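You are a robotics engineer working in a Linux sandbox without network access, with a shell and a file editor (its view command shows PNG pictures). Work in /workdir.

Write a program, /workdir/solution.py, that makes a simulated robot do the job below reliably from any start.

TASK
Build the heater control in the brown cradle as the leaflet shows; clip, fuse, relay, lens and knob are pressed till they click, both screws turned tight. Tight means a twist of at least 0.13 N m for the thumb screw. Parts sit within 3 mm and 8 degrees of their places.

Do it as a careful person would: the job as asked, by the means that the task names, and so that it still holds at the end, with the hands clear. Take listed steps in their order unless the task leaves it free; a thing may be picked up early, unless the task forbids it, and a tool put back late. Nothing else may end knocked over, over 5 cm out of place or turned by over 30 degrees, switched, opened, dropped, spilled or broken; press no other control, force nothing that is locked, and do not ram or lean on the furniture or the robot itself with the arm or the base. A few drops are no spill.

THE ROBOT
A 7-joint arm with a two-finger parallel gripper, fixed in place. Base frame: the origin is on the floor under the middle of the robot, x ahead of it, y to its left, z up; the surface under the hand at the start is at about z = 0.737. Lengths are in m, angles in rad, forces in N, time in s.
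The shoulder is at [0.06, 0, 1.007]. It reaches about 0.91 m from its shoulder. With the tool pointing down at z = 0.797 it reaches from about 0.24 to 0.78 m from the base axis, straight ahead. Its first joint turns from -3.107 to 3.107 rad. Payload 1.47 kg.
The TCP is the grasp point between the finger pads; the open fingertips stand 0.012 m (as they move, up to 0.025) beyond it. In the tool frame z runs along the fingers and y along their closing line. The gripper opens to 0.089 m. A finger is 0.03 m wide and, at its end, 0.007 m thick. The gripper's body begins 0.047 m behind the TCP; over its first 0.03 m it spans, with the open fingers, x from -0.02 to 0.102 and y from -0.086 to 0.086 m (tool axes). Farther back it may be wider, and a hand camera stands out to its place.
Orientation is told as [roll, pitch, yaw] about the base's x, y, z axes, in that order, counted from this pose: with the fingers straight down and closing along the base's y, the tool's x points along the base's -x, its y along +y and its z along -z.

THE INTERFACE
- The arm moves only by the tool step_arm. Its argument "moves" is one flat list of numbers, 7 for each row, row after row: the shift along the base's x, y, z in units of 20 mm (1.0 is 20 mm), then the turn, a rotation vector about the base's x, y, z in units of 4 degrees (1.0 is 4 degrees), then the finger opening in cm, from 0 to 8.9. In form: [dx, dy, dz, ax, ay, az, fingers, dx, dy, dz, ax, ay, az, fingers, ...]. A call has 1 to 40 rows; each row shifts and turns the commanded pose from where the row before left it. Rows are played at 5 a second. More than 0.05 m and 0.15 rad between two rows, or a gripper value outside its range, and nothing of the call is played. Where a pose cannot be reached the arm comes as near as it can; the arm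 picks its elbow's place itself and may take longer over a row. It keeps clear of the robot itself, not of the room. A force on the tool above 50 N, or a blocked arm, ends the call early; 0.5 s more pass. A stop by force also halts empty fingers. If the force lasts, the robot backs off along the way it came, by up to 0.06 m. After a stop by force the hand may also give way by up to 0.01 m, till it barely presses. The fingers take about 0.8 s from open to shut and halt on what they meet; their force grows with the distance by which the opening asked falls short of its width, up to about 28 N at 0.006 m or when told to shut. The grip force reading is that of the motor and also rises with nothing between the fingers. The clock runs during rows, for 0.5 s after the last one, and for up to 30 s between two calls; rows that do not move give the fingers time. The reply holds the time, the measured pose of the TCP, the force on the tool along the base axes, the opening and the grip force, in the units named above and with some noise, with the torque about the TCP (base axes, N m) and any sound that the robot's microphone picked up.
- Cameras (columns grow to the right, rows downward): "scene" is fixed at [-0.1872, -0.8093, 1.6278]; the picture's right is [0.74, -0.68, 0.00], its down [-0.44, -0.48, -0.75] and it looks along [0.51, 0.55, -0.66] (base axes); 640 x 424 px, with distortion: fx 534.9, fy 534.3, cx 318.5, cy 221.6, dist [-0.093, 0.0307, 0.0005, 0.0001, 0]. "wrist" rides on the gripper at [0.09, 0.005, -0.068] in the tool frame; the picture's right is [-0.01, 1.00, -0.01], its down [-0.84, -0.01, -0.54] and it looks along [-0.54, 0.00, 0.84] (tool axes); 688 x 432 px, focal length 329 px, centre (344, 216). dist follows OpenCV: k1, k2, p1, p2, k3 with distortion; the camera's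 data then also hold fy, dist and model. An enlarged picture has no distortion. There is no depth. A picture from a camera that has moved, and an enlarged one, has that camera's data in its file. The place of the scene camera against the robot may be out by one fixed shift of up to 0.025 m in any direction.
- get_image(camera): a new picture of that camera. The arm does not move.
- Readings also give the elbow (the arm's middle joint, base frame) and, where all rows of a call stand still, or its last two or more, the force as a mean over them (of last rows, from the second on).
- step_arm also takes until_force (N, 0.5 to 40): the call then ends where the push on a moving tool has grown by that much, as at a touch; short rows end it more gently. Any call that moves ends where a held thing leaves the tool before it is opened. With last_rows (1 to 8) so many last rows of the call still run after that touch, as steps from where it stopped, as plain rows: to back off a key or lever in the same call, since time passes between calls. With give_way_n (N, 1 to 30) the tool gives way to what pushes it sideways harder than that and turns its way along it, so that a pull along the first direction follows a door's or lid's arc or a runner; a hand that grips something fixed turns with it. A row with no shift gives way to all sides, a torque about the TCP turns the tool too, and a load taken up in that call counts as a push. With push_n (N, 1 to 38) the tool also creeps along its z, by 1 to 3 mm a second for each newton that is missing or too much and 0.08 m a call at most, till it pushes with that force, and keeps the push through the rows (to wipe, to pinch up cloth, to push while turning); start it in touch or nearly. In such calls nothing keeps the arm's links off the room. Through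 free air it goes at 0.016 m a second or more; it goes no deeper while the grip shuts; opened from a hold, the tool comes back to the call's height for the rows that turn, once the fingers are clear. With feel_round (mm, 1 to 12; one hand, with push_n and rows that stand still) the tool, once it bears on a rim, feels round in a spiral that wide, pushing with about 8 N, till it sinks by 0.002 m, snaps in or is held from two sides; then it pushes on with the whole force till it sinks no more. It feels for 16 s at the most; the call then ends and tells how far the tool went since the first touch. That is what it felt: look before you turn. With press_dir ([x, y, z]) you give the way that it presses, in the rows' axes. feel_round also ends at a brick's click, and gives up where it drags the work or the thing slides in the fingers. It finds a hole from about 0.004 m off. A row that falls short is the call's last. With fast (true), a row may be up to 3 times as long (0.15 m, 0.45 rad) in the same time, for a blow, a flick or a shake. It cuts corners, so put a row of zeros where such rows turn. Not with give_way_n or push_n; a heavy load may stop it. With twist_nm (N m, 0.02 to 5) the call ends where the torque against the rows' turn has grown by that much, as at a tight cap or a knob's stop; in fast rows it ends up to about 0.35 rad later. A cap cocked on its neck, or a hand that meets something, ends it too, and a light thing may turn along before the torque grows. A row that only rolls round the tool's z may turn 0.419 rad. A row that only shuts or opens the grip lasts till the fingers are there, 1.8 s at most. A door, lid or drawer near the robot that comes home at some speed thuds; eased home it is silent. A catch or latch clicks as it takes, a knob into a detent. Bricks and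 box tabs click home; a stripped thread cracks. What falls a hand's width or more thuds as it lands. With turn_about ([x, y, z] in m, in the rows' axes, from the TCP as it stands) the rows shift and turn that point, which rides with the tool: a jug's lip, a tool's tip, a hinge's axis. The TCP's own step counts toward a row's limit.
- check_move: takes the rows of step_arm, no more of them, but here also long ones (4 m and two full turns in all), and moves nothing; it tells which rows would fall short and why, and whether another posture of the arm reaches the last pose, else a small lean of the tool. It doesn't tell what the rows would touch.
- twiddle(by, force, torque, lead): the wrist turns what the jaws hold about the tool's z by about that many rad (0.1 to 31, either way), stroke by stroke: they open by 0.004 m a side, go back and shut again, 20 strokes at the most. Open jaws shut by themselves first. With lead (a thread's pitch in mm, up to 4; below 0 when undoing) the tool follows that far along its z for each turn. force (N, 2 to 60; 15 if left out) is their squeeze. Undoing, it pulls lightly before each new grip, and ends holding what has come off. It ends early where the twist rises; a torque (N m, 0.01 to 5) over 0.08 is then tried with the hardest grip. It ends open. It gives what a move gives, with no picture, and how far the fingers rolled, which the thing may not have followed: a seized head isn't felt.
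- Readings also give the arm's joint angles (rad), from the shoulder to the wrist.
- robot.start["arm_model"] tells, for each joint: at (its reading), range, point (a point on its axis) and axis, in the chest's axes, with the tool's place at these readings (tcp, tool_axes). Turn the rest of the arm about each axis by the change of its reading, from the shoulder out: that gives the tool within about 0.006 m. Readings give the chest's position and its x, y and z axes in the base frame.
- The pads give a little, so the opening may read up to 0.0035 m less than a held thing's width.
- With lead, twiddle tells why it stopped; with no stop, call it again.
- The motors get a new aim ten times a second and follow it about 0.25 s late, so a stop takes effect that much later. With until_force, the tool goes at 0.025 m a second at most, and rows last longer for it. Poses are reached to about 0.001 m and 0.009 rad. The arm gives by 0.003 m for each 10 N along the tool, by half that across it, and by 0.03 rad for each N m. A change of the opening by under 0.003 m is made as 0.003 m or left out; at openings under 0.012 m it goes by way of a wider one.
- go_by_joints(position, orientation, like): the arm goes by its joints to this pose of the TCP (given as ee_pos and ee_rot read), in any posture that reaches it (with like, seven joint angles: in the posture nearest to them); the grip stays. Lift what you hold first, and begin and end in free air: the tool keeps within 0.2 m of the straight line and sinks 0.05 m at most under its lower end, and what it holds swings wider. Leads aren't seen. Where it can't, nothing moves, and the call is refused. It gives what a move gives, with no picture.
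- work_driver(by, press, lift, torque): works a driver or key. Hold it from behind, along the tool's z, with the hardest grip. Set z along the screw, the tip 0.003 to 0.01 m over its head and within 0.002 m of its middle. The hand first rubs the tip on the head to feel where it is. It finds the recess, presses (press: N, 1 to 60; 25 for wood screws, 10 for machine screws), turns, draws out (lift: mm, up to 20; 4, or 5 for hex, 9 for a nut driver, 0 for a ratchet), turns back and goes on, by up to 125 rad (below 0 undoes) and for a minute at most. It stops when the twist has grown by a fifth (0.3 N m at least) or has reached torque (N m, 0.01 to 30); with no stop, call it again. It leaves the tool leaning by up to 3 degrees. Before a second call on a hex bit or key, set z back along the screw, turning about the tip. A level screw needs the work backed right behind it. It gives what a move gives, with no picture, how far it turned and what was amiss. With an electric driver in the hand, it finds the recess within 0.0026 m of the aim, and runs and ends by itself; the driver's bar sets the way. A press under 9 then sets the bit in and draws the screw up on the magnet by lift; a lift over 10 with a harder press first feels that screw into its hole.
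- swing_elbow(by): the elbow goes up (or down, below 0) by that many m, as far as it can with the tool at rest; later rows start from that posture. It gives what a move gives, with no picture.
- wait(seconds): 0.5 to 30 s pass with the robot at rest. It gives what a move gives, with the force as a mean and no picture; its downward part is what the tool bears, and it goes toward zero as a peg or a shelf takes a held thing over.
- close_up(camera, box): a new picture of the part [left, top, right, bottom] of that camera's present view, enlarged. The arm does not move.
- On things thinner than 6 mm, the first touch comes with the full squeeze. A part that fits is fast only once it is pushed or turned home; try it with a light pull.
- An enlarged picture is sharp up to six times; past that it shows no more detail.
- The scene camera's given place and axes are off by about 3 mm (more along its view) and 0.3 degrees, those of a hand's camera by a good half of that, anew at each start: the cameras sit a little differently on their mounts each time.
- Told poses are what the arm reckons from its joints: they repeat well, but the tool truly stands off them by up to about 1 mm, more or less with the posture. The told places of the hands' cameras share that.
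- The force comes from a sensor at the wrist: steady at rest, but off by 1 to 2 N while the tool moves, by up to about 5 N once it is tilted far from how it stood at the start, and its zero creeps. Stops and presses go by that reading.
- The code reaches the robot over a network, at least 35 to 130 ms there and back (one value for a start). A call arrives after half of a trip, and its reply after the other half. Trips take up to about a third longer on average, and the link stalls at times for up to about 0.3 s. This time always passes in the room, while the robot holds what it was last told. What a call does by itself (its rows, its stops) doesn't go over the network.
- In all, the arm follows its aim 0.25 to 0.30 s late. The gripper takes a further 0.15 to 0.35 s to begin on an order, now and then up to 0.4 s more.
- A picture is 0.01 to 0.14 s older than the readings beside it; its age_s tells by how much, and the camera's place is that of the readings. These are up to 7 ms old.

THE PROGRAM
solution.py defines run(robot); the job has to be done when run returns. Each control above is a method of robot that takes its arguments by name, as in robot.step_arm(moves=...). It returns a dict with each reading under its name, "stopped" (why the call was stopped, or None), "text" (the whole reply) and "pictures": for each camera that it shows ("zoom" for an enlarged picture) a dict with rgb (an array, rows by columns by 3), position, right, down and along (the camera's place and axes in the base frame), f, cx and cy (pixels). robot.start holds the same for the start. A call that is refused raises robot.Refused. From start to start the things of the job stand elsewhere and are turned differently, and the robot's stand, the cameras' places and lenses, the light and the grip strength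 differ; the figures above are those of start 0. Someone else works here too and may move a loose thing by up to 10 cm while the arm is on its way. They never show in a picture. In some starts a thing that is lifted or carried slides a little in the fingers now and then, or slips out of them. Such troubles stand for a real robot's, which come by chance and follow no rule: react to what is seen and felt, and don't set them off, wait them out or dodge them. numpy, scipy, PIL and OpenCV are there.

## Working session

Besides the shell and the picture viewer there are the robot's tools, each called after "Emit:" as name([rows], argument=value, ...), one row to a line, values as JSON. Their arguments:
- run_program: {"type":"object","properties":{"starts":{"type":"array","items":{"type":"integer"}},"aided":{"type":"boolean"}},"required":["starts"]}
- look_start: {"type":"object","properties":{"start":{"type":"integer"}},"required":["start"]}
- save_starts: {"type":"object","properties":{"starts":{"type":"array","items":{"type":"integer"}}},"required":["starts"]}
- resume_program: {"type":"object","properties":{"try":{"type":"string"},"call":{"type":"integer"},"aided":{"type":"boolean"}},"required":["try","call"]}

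Start 0 reads:
time: 0.0
ee_pos: [0.437, -0.1401, 0.9888]
ee_rot: [0.0, 0.0, -0.002]
ft_force: [0.0, 0.0, 0.0]
wrist_torque: [0.0, 0.0, 0.0]
grip_width: 0.089
finger_force: 0.0
joint angles: [-0.773, -0.258, 0.382, 2.227, 0.105, 1.157, 2.698]
elbow: [0.0542, 0.0331, 1.303]
chest position: [0.0001, -0.0001, 1.0069]
chest axes: [[1.0, 0.0, 0.0], [0.0, 1.0, 0.0], [0.0, 0.0, 1.0]]
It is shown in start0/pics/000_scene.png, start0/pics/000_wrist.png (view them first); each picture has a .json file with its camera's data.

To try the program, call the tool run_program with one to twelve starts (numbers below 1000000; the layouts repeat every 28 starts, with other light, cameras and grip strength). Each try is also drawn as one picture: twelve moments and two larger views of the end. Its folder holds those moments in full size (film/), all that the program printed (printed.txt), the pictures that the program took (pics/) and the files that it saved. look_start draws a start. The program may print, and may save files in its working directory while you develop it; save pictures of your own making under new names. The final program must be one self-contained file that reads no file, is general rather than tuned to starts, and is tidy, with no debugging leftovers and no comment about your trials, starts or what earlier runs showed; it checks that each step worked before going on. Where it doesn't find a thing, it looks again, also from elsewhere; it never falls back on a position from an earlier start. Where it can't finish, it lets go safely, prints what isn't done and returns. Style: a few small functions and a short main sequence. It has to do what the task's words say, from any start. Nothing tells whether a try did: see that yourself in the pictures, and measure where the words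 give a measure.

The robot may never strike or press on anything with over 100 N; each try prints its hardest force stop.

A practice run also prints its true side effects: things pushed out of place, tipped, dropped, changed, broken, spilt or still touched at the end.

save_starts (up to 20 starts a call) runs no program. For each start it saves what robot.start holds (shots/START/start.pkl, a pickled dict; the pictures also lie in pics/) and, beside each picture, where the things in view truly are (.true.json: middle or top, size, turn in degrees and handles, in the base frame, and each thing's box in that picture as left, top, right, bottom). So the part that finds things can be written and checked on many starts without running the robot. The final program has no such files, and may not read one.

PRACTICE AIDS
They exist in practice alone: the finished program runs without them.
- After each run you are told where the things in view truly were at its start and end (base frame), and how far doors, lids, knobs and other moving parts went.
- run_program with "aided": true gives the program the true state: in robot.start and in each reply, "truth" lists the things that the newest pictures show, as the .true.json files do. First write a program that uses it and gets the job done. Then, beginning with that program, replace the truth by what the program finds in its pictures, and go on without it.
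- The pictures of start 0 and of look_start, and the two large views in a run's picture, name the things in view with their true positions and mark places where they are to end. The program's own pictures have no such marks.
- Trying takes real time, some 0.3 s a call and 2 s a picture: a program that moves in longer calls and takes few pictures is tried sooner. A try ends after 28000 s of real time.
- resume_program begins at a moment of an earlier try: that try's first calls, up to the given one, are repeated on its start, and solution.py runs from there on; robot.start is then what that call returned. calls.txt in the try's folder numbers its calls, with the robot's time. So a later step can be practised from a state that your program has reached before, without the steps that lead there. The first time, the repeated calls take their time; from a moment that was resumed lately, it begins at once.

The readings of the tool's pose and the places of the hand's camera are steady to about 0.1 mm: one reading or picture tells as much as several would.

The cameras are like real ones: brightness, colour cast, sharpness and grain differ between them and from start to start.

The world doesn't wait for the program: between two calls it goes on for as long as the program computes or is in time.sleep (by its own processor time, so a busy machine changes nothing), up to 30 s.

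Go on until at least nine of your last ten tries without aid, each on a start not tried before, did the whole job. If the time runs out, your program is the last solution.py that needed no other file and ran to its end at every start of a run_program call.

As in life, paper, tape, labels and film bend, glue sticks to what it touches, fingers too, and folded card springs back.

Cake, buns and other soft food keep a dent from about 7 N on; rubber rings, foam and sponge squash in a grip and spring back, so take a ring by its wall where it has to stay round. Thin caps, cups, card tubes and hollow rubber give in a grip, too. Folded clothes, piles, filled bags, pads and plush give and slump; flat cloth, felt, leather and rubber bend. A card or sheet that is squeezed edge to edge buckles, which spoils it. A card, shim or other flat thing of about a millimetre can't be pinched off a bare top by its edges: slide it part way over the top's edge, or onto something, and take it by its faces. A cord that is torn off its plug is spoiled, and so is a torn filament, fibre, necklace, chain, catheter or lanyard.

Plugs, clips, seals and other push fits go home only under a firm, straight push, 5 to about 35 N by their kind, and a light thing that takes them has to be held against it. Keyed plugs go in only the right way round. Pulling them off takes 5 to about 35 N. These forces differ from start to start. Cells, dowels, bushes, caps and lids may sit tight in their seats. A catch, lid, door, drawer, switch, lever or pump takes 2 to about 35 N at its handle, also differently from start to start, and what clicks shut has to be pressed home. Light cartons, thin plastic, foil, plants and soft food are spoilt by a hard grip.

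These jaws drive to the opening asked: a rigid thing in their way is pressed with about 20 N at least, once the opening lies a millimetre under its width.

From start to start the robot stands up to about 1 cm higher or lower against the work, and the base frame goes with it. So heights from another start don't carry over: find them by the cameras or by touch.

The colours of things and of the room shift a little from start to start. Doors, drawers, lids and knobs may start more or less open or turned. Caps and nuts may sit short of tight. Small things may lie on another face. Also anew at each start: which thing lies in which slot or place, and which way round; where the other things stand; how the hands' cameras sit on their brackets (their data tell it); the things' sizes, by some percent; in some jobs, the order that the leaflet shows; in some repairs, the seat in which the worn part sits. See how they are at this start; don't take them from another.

```bash
cd /workdir && ls -laR . | head -50 && cat start0/pics/*.json; nproc; free -g; python3 -c "import cv2, scipy, numpy; print(cv2.__version__, scipy.__version__, numpy.__version__)"; pip list 2>/dev/null
```

```text
.:
total 16
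drwxr-xr-x  4 agent agent 4096 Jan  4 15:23 .
drwxr-xr-x 22 root  root  4096 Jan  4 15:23 ..
drwxr-xr-x  2 agent agent 4096 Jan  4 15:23 pics
drwxr-xr-x  3 agent agent 4096 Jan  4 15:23 start0

./pics:
total 8
drwxr-xr-x 2 agent agent 4096 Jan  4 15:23 .
drwxr-xr-x 4 agent agent 4096 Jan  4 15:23 ..

./start0:
total 12
drwxr-xr-x 3 agent agent 4096 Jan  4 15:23 .
drwxr-xr-x 4 agent agent 4096 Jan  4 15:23 ..
drwxr-xr-x 2 agent agent 4096 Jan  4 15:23 pics

./start0/pics:
total 716
drwxr-xr-x 2 agent agent   4096 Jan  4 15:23 .
drwxr-xr-x 3 agent agent   4096 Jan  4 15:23 ..
-rw-r--r-- 1 agent agent    277 Jan  1  1970 000_scene.json
-rw-r--r-- 1 agent agent 372638 Jan  1  1970 000_scene.png
-rw-r--r-- 1 agent agent    198 Jan  1  1970 000_wrist.json
-rw-r--r-- 1 agent agent 342992 Jan  1  1970 000_wrist.png
{"position": [-0.1872, -0.8093, 1.6278], "right": [0.7358, -0.6772, 0.0], "down": [-0.4447, -0.4831, -0.7542], "along": [0.5108, 0.5549, -0.6566], "f": 534.9, "cx": 318.5, "cy": 221.6, "fy": 534.3, "dist": [-0.093, 0.0307, 0.0005, 0.0001, 0], "model": "radial", "age_s": 0.055}{"position": [0.3474, -0.1348, 1.056], "right": [0.0122, 0.9999, 0.0127], "down": [0.8403, -0.0171, 0.5418], "along": [0.5421, 0.0041, -0.8404], "f": 329.2, "cx": 344.0, "cy": 216.0, "age_s": 0.045}2
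               total        used        free      shared  buff/cache   available
Mem:               3           0           3           0           0           3
Swap:              0           0           0
4.12.0 1.16.1 2.3.5
```

View /workdir/start0/pics/000_scene.png

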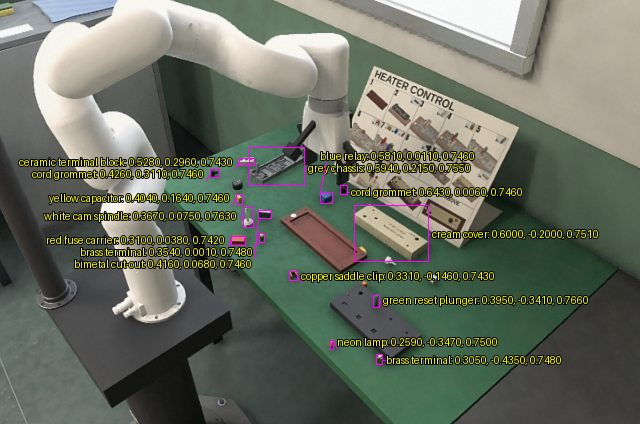

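View /workdir/start0/pics/000_wrist.png

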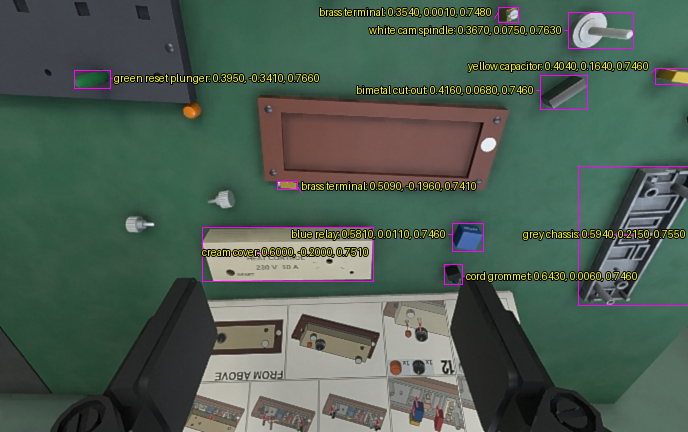

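Emit:
save_starts(starts=[0,1,2,3,4,5,6,7,8,9,10,11,12,13])

```text
shots/0: start.pkl, pics/000_scene.true.json, pics/000_wrist.true.json
shots/1: start.pkl, pics/000_scene.true.json, pics/000_wrist.true.json
shots/2: start.pkl, pics/000_scene.true.json, pics/000_wrist.true.json
shots/3: start.pkl, pics/000_scene.true.json, pics/000_wrist.true.json
shots/4: start.pkl, pics/000_scene.true.json, pics/000_wrist.true.json
shots/5: start.pkl, pics/000_scene.true.json, pics/000_wrist.true.json
shots/6: start.pkl, pics/000_scene.true.json, pics/000_wrist.true.json
shots/7: start.pkl, pics/000_scene.true.json, pics/000_wrist.true.json
shots/8: start.pkl, pics/000_scene.true.json, pics/000_wrist.true.json
shots/9: start.pkl, pics/000_scene.true.json, pics/000_wrist.true.json
shots/10: start.pkl, pics/000_scene.true.json, pics/000_wrist.true.json
shots/11: start.pkl, pics/000_scene.true.json, pics/000_wrist.true.json
shots/12: start.pkl, pics/000_scene.true.json, pics/000_wrist.true.json
shots/13: start.pkl, pics/000_scene.true.json, pics/000_wrist.true.json
```

```bash
cd /workdir && cat > solution.py <<'EOF'
import numpy as np, cv2
def run(robot):
    r = robot.close_up(camera="scene", box=[340,55,530,235])
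    r = robot.close_up(camera="scene", box=[345,80,450,150])
    r = robot.close_up(camera="scene", box=[415,100,520,170])
    r = robot.close_up(camera="scene", box=[345,130,450,200])
    r = robot.close_up(camera="scene", box=[400,160,505,230])
    print(r['text'])
    print({a:(b if a!='rgb' else b.shape) for a,b in r['pictures']['zoom'].items()})
    # wrist view of leaflet
    r = robot.step_arm(moves=[0.5,0.5,0,0,-1,0,8.9]*8)
    print(r['text'], r.keys(), r['pictures'].keys())
    r = robot.get_image(camera="wrist")
    print(r['text'])
    r = robot.close_up(camera="wrist", box=[200,100,500,300])
EOF
python3 - <<'EOF'
import cv2, numpy as np
ims=[cv2.imread(f'/workdir/shots/{i}/pics/000_scene.png') for i in range(1,7)]
cv2.imwrite('/workdir/pics/m.png',np.vstack([np.hstack(ims[i:i+2]) for i in (0,2,4)]))
EOF
```

```text
(no output)
```

Emit:
run_program(starts=[0], aided=true)

```text
start 0: the program ran to its end; ended at 3 s after 8 calls; force stops 0; side effects: none; picture: runs/002_start0/film.png
truly, at the start (base frame, m): grey chassis middle [0.594, 0.215, 0.755], turned 2.0 degrees; ceramic terminal block middle [0.528, 0.296, 0.743], turned 50.0 degrees; brass terminal middle [0.305, -0.435, 0.748], turned -151.0 degrees; brass terminal middle [0.354, 0.001, 0.748], turned 111.0 degrees; brass terminal middle [0.509, -0.196, 0.741], turned 174.0 degrees; bimetal cut-out middle [0.416, 0.068, 0.746], turned -142.0 degrees; yellow capacitor middle [0.404, 0.164, 0.746], turned -98.0 degrees; cord grommet middle [0.426, 0.311, 0.746], turned -35.0 degrees; cord grommet middle [0.643, 0.006, 0.746], turned 21.0 degrees; neon lamp middle [0.259, -0.347, 0.75], turned -47.0 degrees; white cam spindle middle [0.367, 0.075, 0.763], turned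 -58.0 degrees; green reset plunger middle [0.395, -0.341, 0.766], turned -94.0 degrees; cream cover middle [0.6, -0.2, 0.751], turned 90.0 degrees; copper saddle clip middle [0.331, -0.146, 0.743], turned 158.0 degrees; red fuse carrier middle [0.31, 0.038, 0.742], turned -134.0 degrees; blue relay middle [0.581, 0.011, 0.746], turned -11.0 degrees
truly, at the end (base frame, m): grey chassis middle [0.594, 0.215, 0.755], turned 2.0 degrees; ceramic terminal block middle [0.528, 0.296, 0.743], turned 50.0 degrees; brass terminal middle [0.305, -0.435, 0.748], turned -151.0 degrees; brass terminal middle [0.354, 0.001, 0.748], turned 111.0 degrees; bimetal cut-out middle [0.416, 0.068, 0.746], turned -142.0 degrees; yellow capacitor middle [0.404, 0.164, 0.746], turned -98.0 degrees; cord grommet middle [0.426, 0.311, 0.746], turned -35.0 degrees; cord grommet middle [0.643, 0.006, 0.746], turned 21.0 degrees; neon lamp middle [0.259, -0.347, 0.75], turned -47.0 degrees; white cam spindle middle [0.367, 0.075, 0.763], turned -58.0 degrees; green reset plunger middle [0.395, -0.341, 0.766], turned -94.0 degrees; cream cover middle [0.6, -0.2, 0.751], turned 90.0 degrees; copper saddle clip middle [0.331, -0.146, 0.743], turned 158.0 degrees; red fuse carrier middle [0.31, 0.038, 0.742], turned -134.0 degrees; blue relay middle [0.581, 0.011, 0.746], turned -11.0 degrees; thumb screw middle [0.555, -0.366, 0.746], turned 88.0 degrees
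5.95 times; it has an f, cx and cy of its own
{'position': array([-0.1872, -0.8093,  1.6278]), 'right': array([ 0.7358, -0.6772,  0.    ]), 'down': array([-0.4447, -0.4831, -0.7542]), 'along': array([ 0.5108,  0.5549, -0.6566]), 'f': 3183.5, 'cx': -485.1, 'cy': 371.7, 'age_s': 0.102, 'rgb': (422, 640, 3)}
time: 2.6
ee_pos: [0.5171, -0.0601, 0.9881]
ee_rot: [0.005, -0.555, -0.005]
ft_force: [-0.1, 0.6, -0.3]
wrist_torque: [-0.07, -0.05, -0.04]
grip_width: 0.089
finger_force: 0.1
joint angles: [-0.553, -0.386, 0.414, 2.543, 0.529, 0.449, 2.601]
elbow: [0.0149, 0.0531, 1.297]
joints allow a turn about the tool's z of: [0.873, -6.283]
chest position: [0.0002, -0.0001, 1.0069]
chest axes: [[1.0, 0.0, -0.0001], [0.0, 1.0, 0.0], [0.0001, 0.0, 1.0]] dict_keys(['stopped', 'text', 'time', 'ee_pos', 'ee_rot', 'ft_force', 'wrist_torque', 'grip_width', 'finger_force', 'joint angles', 'elbow', "joints allow a turn about the tool's z of", 'chest position', 'chest axes', 'truth', 'pictures']) dict_keys([])
taken
```

View /workdir/pics/m.png

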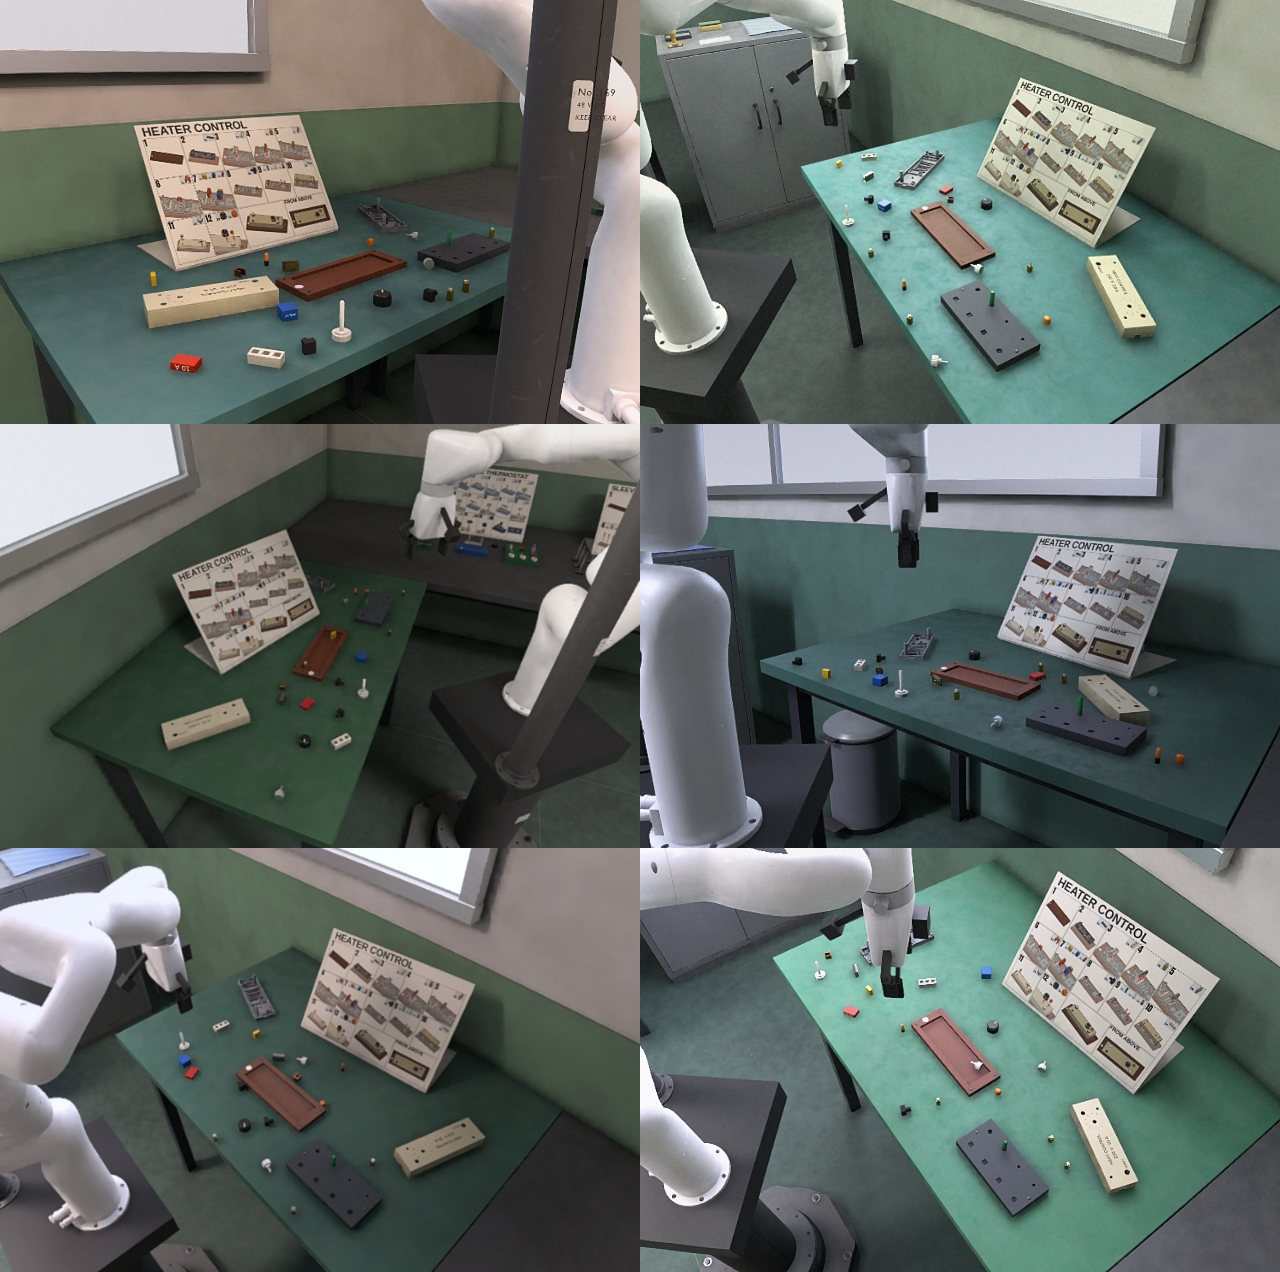

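```bash
cd /workdir && ls -R runs/002_start0; cat runs/002_start0/calls.txt
```

```text
runs/002_start0:
calls.txt
film
film.png
pics
printed.txt
solution.py

runs/002_start0/film:
00_0s.png
01_0s.png
02_0s.png
03_0s.png
04_0s.png
05_0s.png
06_3s.png
07_3s.png
08_3s.png
09_3s.png
10_3s.png
11_3s.png

runs/002_start0/pics:
000_scene.json
000_scene.png
000_wrist.json
000_wrist.png
001_zoom.json
001_zoom.png
002_zoom.json
002_zoom.png
003_zoom.json
003_zoom.png
004_zoom.json
004_zoom.png
005_zoom.json
005_zoom.png
007_wrist.json
007_wrist.png
008_zoom.json
008_zoom.png
1 0.1 s close_up
2 0.1 s close_up
3 0.2 s close_up
4 0.3 s close_up
5 0.4 s close_up
6 2.6 s step_arm
7 2.7 s get_image
8 2.7 s close_up
```

```bash
cd /workdir && python3 - <<'EOF'
import cv2, numpy as np, glob
fs=sorted(glob.glob('runs/002_start0/pics/*.png'))
print(fs)
ims=[cv2.imread(f) for f in fs if 'zoom' in f or 'wrist' in f][1:]
def pad(i):
    o=np.zeros((640,690,3),np.uint8); o[:i.shape[0],:i.shape[1]]=i; return o
print([i.shape for i in ims])
ims=[pad(ims[k]) for k in (0,1,-2,-1)]
cv2.imwrite('/workdir/pics/m.png',np.vstack([np.hstack(ims[i:i+2]) for i in (0,2)]))
EOF
```

```text
['runs/002_start0/pics/000_scene.png', 'runs/002_start0/pics/000_wrist.png', 'runs/002_start0/pics/001_zoom.png', 'runs/002_start0/pics/002_zoom.png', 'runs/002_start0/pics/003_zoom.png', 'runs/002_start0/pics/004_zoom.png', 'runs/002_start0/pics/005_zoom.png', 'runs/002_start0/pics/007_wrist.png', 'runs/002_start0/pics/008_zoom.png']
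[(422, 640, 3), (422, 640, 3), (422, 640, 3), (422, 640, 3), (422, 640, 3), (432, 688, 3), (432, 688, 3)]
```

View /workdir/pics/m.png

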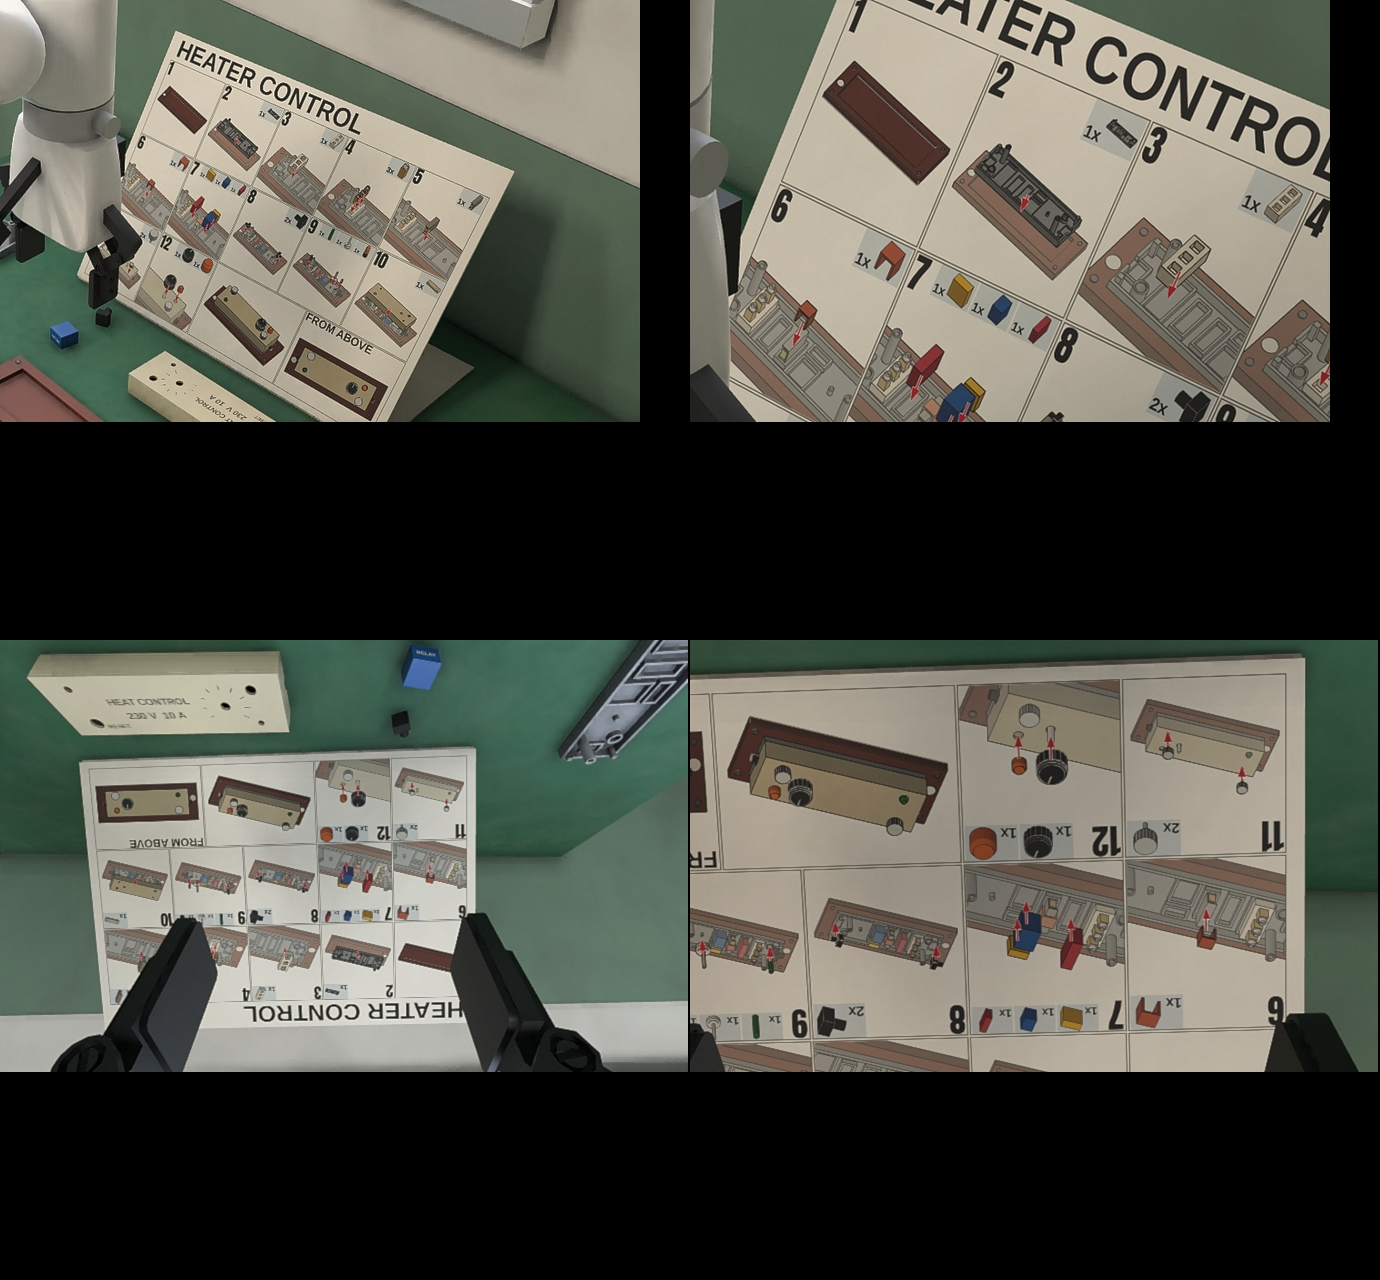

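```bash
cd /workdir && cat > solution.py <<'EOF'
import numpy as np, cv2
def run(robot):
    r = robot.step_arm(moves=[0.5,0.3,0,0,-1.6,0,8.9]*8)
    r = robot.get_image(camera="wrist")
    print(r['truth'])
    for y in range(0,320,60):
        for x in range(80,520,100):
            r = robot.close_up(camera="wrist", box=[x,y,x+115,y+72])
EOF
```

```text
(no output)
```

Emit:
run_program(starts=[0], aided=true)

```text
start 0: the program ran to its end; ended at 5 s after 32 calls; force stops 0; side effects: none; picture: runs/003_start0/film.png
truly, at the start (base frame, m): grey chassis middle [0.594, 0.215, 0.755], turned 2.0 degrees; ceramic terminal block middle [0.528, 0.296, 0.743], turned 50.0 degrees; brass terminal middle [0.305, -0.435, 0.748], turned -151.0 degrees; brass terminal middle [0.354, 0.001, 0.748], turned 111.0 degrees; brass terminal middle [0.509, -0.196, 0.741], turned 174.0 degrees; bimetal cut-out middle [0.416, 0.068, 0.746], turned -142.0 degrees; yellow capacitor middle [0.404, 0.164, 0.746], turned -98.0 degrees; cord grommet middle [0.426, 0.311, 0.746], turned -35.0 degrees; cord grommet middle [0.643, 0.006, 0.746], turned 21.0 degrees; neon lamp middle [0.259, -0.347, 0.75], turned -47.0 degrees; white cam spindle middle [0.367, 0.075, 0.763], turned -58.0 degrees; green reset plunger middle [0.395, -0.341, 0.766], turned -94.0 degrees; cream cover middle [0.6, -0.2, 0.751], turned 90.0 degrees; copper saddle clip middle [0.331, -0.146, 0.743], turned 158.0 degrees; red fuse carrier middle [0.31, 0.038, 0.742], turned -134.0 degrees; blue relay middle [0.581, 0.011, 0.746], turned -11.0 degrees
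truly, at the end (base frame, m): grey chassis middle [0.594, 0.215, 0.755], turned 2.0 degrees; ceramic terminal block middle [0.528, 0.296, 0.743], turned 50.0 degrees; brass terminal middle [0.305, -0.435, 0.748], turned -151.0 degrees; brass terminal middle [0.354, 0.001, 0.748], turned 111.0 degrees; bimetal cut-out middle [0.416, 0.068, 0.746], turned -142.0 degrees; yellow capacitor middle [0.404, 0.164, 0.746], turned -98.0 degrees; cord grommet middle [0.426, 0.311, 0.746], turned -35.0 degrees; cord grommet middle [0.643, 0.006, 0.746], turned 21.0 degrees; neon lamp middle [0.259, -0.347, 0.75], turned -47.0 degrees; white cam spindle middle [0.367, 0.075, 0.763], turned -58.0 degrees; green reset plunger middle [0.395, -0.341, 0.766], turned -94.0 degrees; cream cover middle [0.6, -0.2, 0.751], turned 90.0 degrees; copper saddle clip middle [0.331, -0.146, 0.743], turned 158.0 degrees; red fuse carrier middle [0.31, 0.038, 0.742], turned -134.0 degrees; blue relay middle [0.581, 0.011, 0.746], turned -11.0 degrees; thumb screw middle [0.555, -0.366, 0.746], turned 88.0 degrees
[{'name': 'grey chassis', 'centre': [0.594, 0.215, 0.755], 'size': [0.192, 0.059, 0.037], 'yaw': 2.0, 'tilt': 0, 'foot_top_z': [0.737, 0.774]}, {'name': 'ceramic terminal block', 'centre': [0.528, 0.296, 0.743], 'size': [0.018, 0.042, 0.013], 'yaw': 50.0, 'tilt': 0, 'foot_top_z': [0.737, 0.75]}, {'name': 'brass terminal', 'centre': [0.305, -0.435, 0.748], 'size': [0.008, 0.008, 0.021], 'yaw': -151.0, 'tilt': 0, 'foot_top_z': [0.737, 0.758]}, {'name': 'brass terminal', 'centre': [0.354, 0.001, 0.748], 'size': [0.008, 0.008, 0.021], 'yaw': 111.0, 'tilt': 0, 'foot_top_z': [0.737, 0.758]}, {'name': 'bimetal cut-out', 'centre': [0.416, 0.068, 0.746], 'size': [0.009, 0.03, 0.018], 'yaw': -142.0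, 'tilt': 0, 'foot_top_z': [0.737, 0.755]}, {'name': 'yellow capacitor', 'centre': [0.404, 0.164, 0.746], 'size': [0.018, 0.008, 0.019], 'yaw': -98.0, 'tilt': 0, 'foot_top_z': [0.737, 0.756]}, {'name': 'cord grommet', 'centre': [0.426, 0.311, 0.746], 'size': [0.021, 0.016, 0.018], 'yaw': -35.0, 'tilt': 0, 'foot_top_z': [0.737, 0.755]}, {'name': 'cord grommet', 'centre': [0.643, 0.006, 0.746], 'size': [0.021, 0.016, 0.018], 'yaw': 21.0, 'tilt': 0, 'foot_top_z': [0.737, 0.755]}, {'name': 'neon lamp', 'centre': [0.259, -0.347, 0.75], 'size': [0.008, 0.008, 0.025], 'yaw': -47.0, 'tilt': 0, 'foot_top_z': [0.737, 0.762]}, {'name': 'white cam spindle', 'centre': [0.367, 0.075, 0.763], 'size': [0.026, 0.026, 0.053], 'yaw': -58.0, 'tilt': 0, 'foot_top_z': [0.737, 0.79]}, {'name': 'green reset plunger', 'centre': [0.395, -0.341, 0.766], 'size': [0.008, 0.008, 0.042], 'yaw': -94.0, 'tilt': 0, 'foot_top_z': [0.745, 0.787]}, {'name': 'cream cover', 'centre': [0.6, -0.2, 0.751], 'size': [0.192, 0.059, 0.027], 'yaw': 90.0, 'tilt': 0, 'foot_top_z': [0.737, 0.764]}, {'name': 'copper saddle clip', 'centre': [0.331, -0.146, 0.743], 'size': [0.014, 0.012, 0.015], 'yaw': 158.0, 'tilt': 90, 'foot_top_z': [0.737, 0.749]}, {'name': 'red fuse carrier', 'centre': [0.31, 0.038, 0.742], 'size': [0.01, 0.032, 0.021], 'yaw': -134.0, 'tilt': 90, 'foot_top_z': [0.737, 0.747]}, {'name': 'blue relay', 'centre': [0.581, 0.011, 0.746], 'size': [0.018, 0.024, 0.024], 'yaw': -11.0, 'tilt': 90, 'foot_top_z': [0.737, 0.755]}, {'name': 'thumb screw', 'centre': [0.555, -0.366, 0.746], 'size': [0.018, 0.018, 0.026], 'yaw': 88.0, 'tilt': 90, 'foot_top_z': [0.737, 0.755]}]
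```

```bash
cd /workdir; ls runs; cat runs/003_start0/printed.txt | head -c 1500
```

```text
002_start0
003_start0
[{'name': 'grey chassis', 'centre': [0.594, 0.215, 0.755], 'size': [0.192, 0.059, 0.037], 'yaw': 2.0, 'tilt': 0, 'foot_top_z': [0.737, 0.774]}, {'name': 'ceramic terminal block', 'centre': [0.528, 0.296, 0.743], 'size': [0.018, 0.042, 0.013], 'yaw': 50.0, 'tilt': 0, 'foot_top_z': [0.737, 0.75]}, {'name': 'brass terminal', 'centre': [0.305, -0.435, 0.748], 'size': [0.008, 0.008, 0.021], 'yaw': -151.0, 'tilt': 0, 'foot_top_z': [0.737, 0.758]}, {'name': 'brass terminal', 'centre': [0.354, 0.001, 0.748], 'size': [0.008, 0.008, 0.021], 'yaw': 111.0, 'tilt': 0, 'foot_top_z': [0.737, 0.758]}, {'name': 'bimetal cut-out', 'centre': [0.416, 0.068, 0.746], 'size': [0.009, 0.03, 0.018], 'yaw': -142.0, 'tilt': 0, 'foot_top_z': [0.737, 0.755]}, {'name': 'yellow capacitor', 'centre': [0.404, 0.164, 0.746], 'size': [0.018, 0.008, 0.019], 'yaw': -98.0, 'tilt': 0, 'foot_top_z': [0.737, 0.756]}, {'name': 'cord grommet', 'centre': [0.426, 0.311, 0.746], 'size': [0.021, 0.016, 0.018], 'yaw': -35.0, 'tilt': 0, 'foot_top_z': [0.737, 0.755]}, {'name': 'cord grommet', 'centre': [0.643, 0.006, 0.746], 'size': [0.021, 0.016, 0.018], 'yaw': 21.0, 'tilt': 0, 'foot_top_z': [0.737, 0.755]}, {'name': 'neon lamp', 'centre': [0.259, -0.347, 0.75], 'size': [0.008, 0.008, 0.025], 'yaw': -47.0, 'tilt': 0, 'foot_top_z': [0.737, 0.762]}, {'name': 'white cam spindle', 'centre': [0.367, 0.075, 0.763], 'size': [0.026, 0.026, 0.053], 'yaw': -58.0, 'tilt': 0, 'foot_top_z': [0.737, 0.79]}, {'name': 'green reset plunger'
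```

View /workdir/runs/003_start0/pics/002_wrist.png

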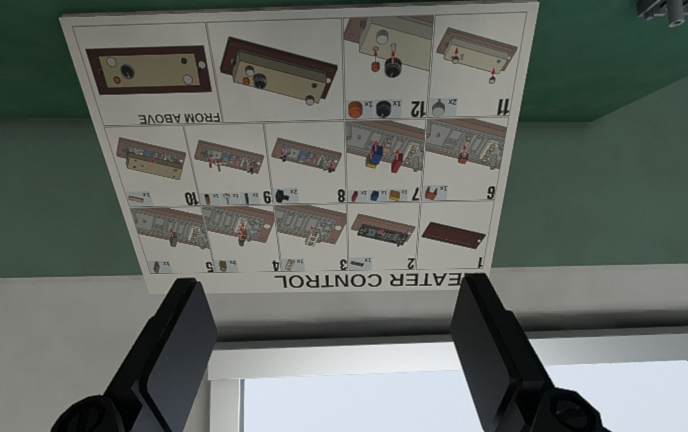

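```bash
cd /workdir && python3 - <<'EOF'
import cv2, numpy as np, glob, json
base=json.load(open('runs/003_start0/pics/002_wrist.json'))
def K(j): return np.array([[j['f'],0,j['cx']],[0,j['f'],j['cy']],[0,0,1]])
W,H=2500,1750
Hm=cv2.getPerspectiveTransform(np.float32([[487,290],[148,294],[59,14],[539,2]]),np.float32([[0,0],[W,0],[W,H],[0,H]]))
out=np.zeros((H,W,3),np.uint8)
for f in sorted(glob.glob('runs/003_start0/pics/*zoom.png')):
    j=json.load(open(f[:-3]+'json')); im=cv2.imread(f)
    M=Hm@K(base)@np.linalg.inv(K(j))
    w=cv2.warpPerspective(im,M,(W,H),flags=cv2.INTER_CUBIC); m=cv2.warpPerspective(np.full(im.shape[:2],255,np.uint8),M,(W,H))
    m=cv2.erode(m,np.ones((5,5)))==255
    out[m]=w[m]
out=np.clip(out*1.6,0,255).astype(np.uint8)
cv2.imwrite('pics/leaflet.png',out)
cv2.imwrite('pics/l1.png',out[150:1200,0:1520])
cv2.imwrite('pics/l2.png',out[150:1200,1480:])
cv2.imwrite('pics/l3.png',cv2.resize(out[1180:],None,fx=.8,fy=.8,interpolation=cv2.INTER_AREA))
EOF
```

```text
(no output)
```

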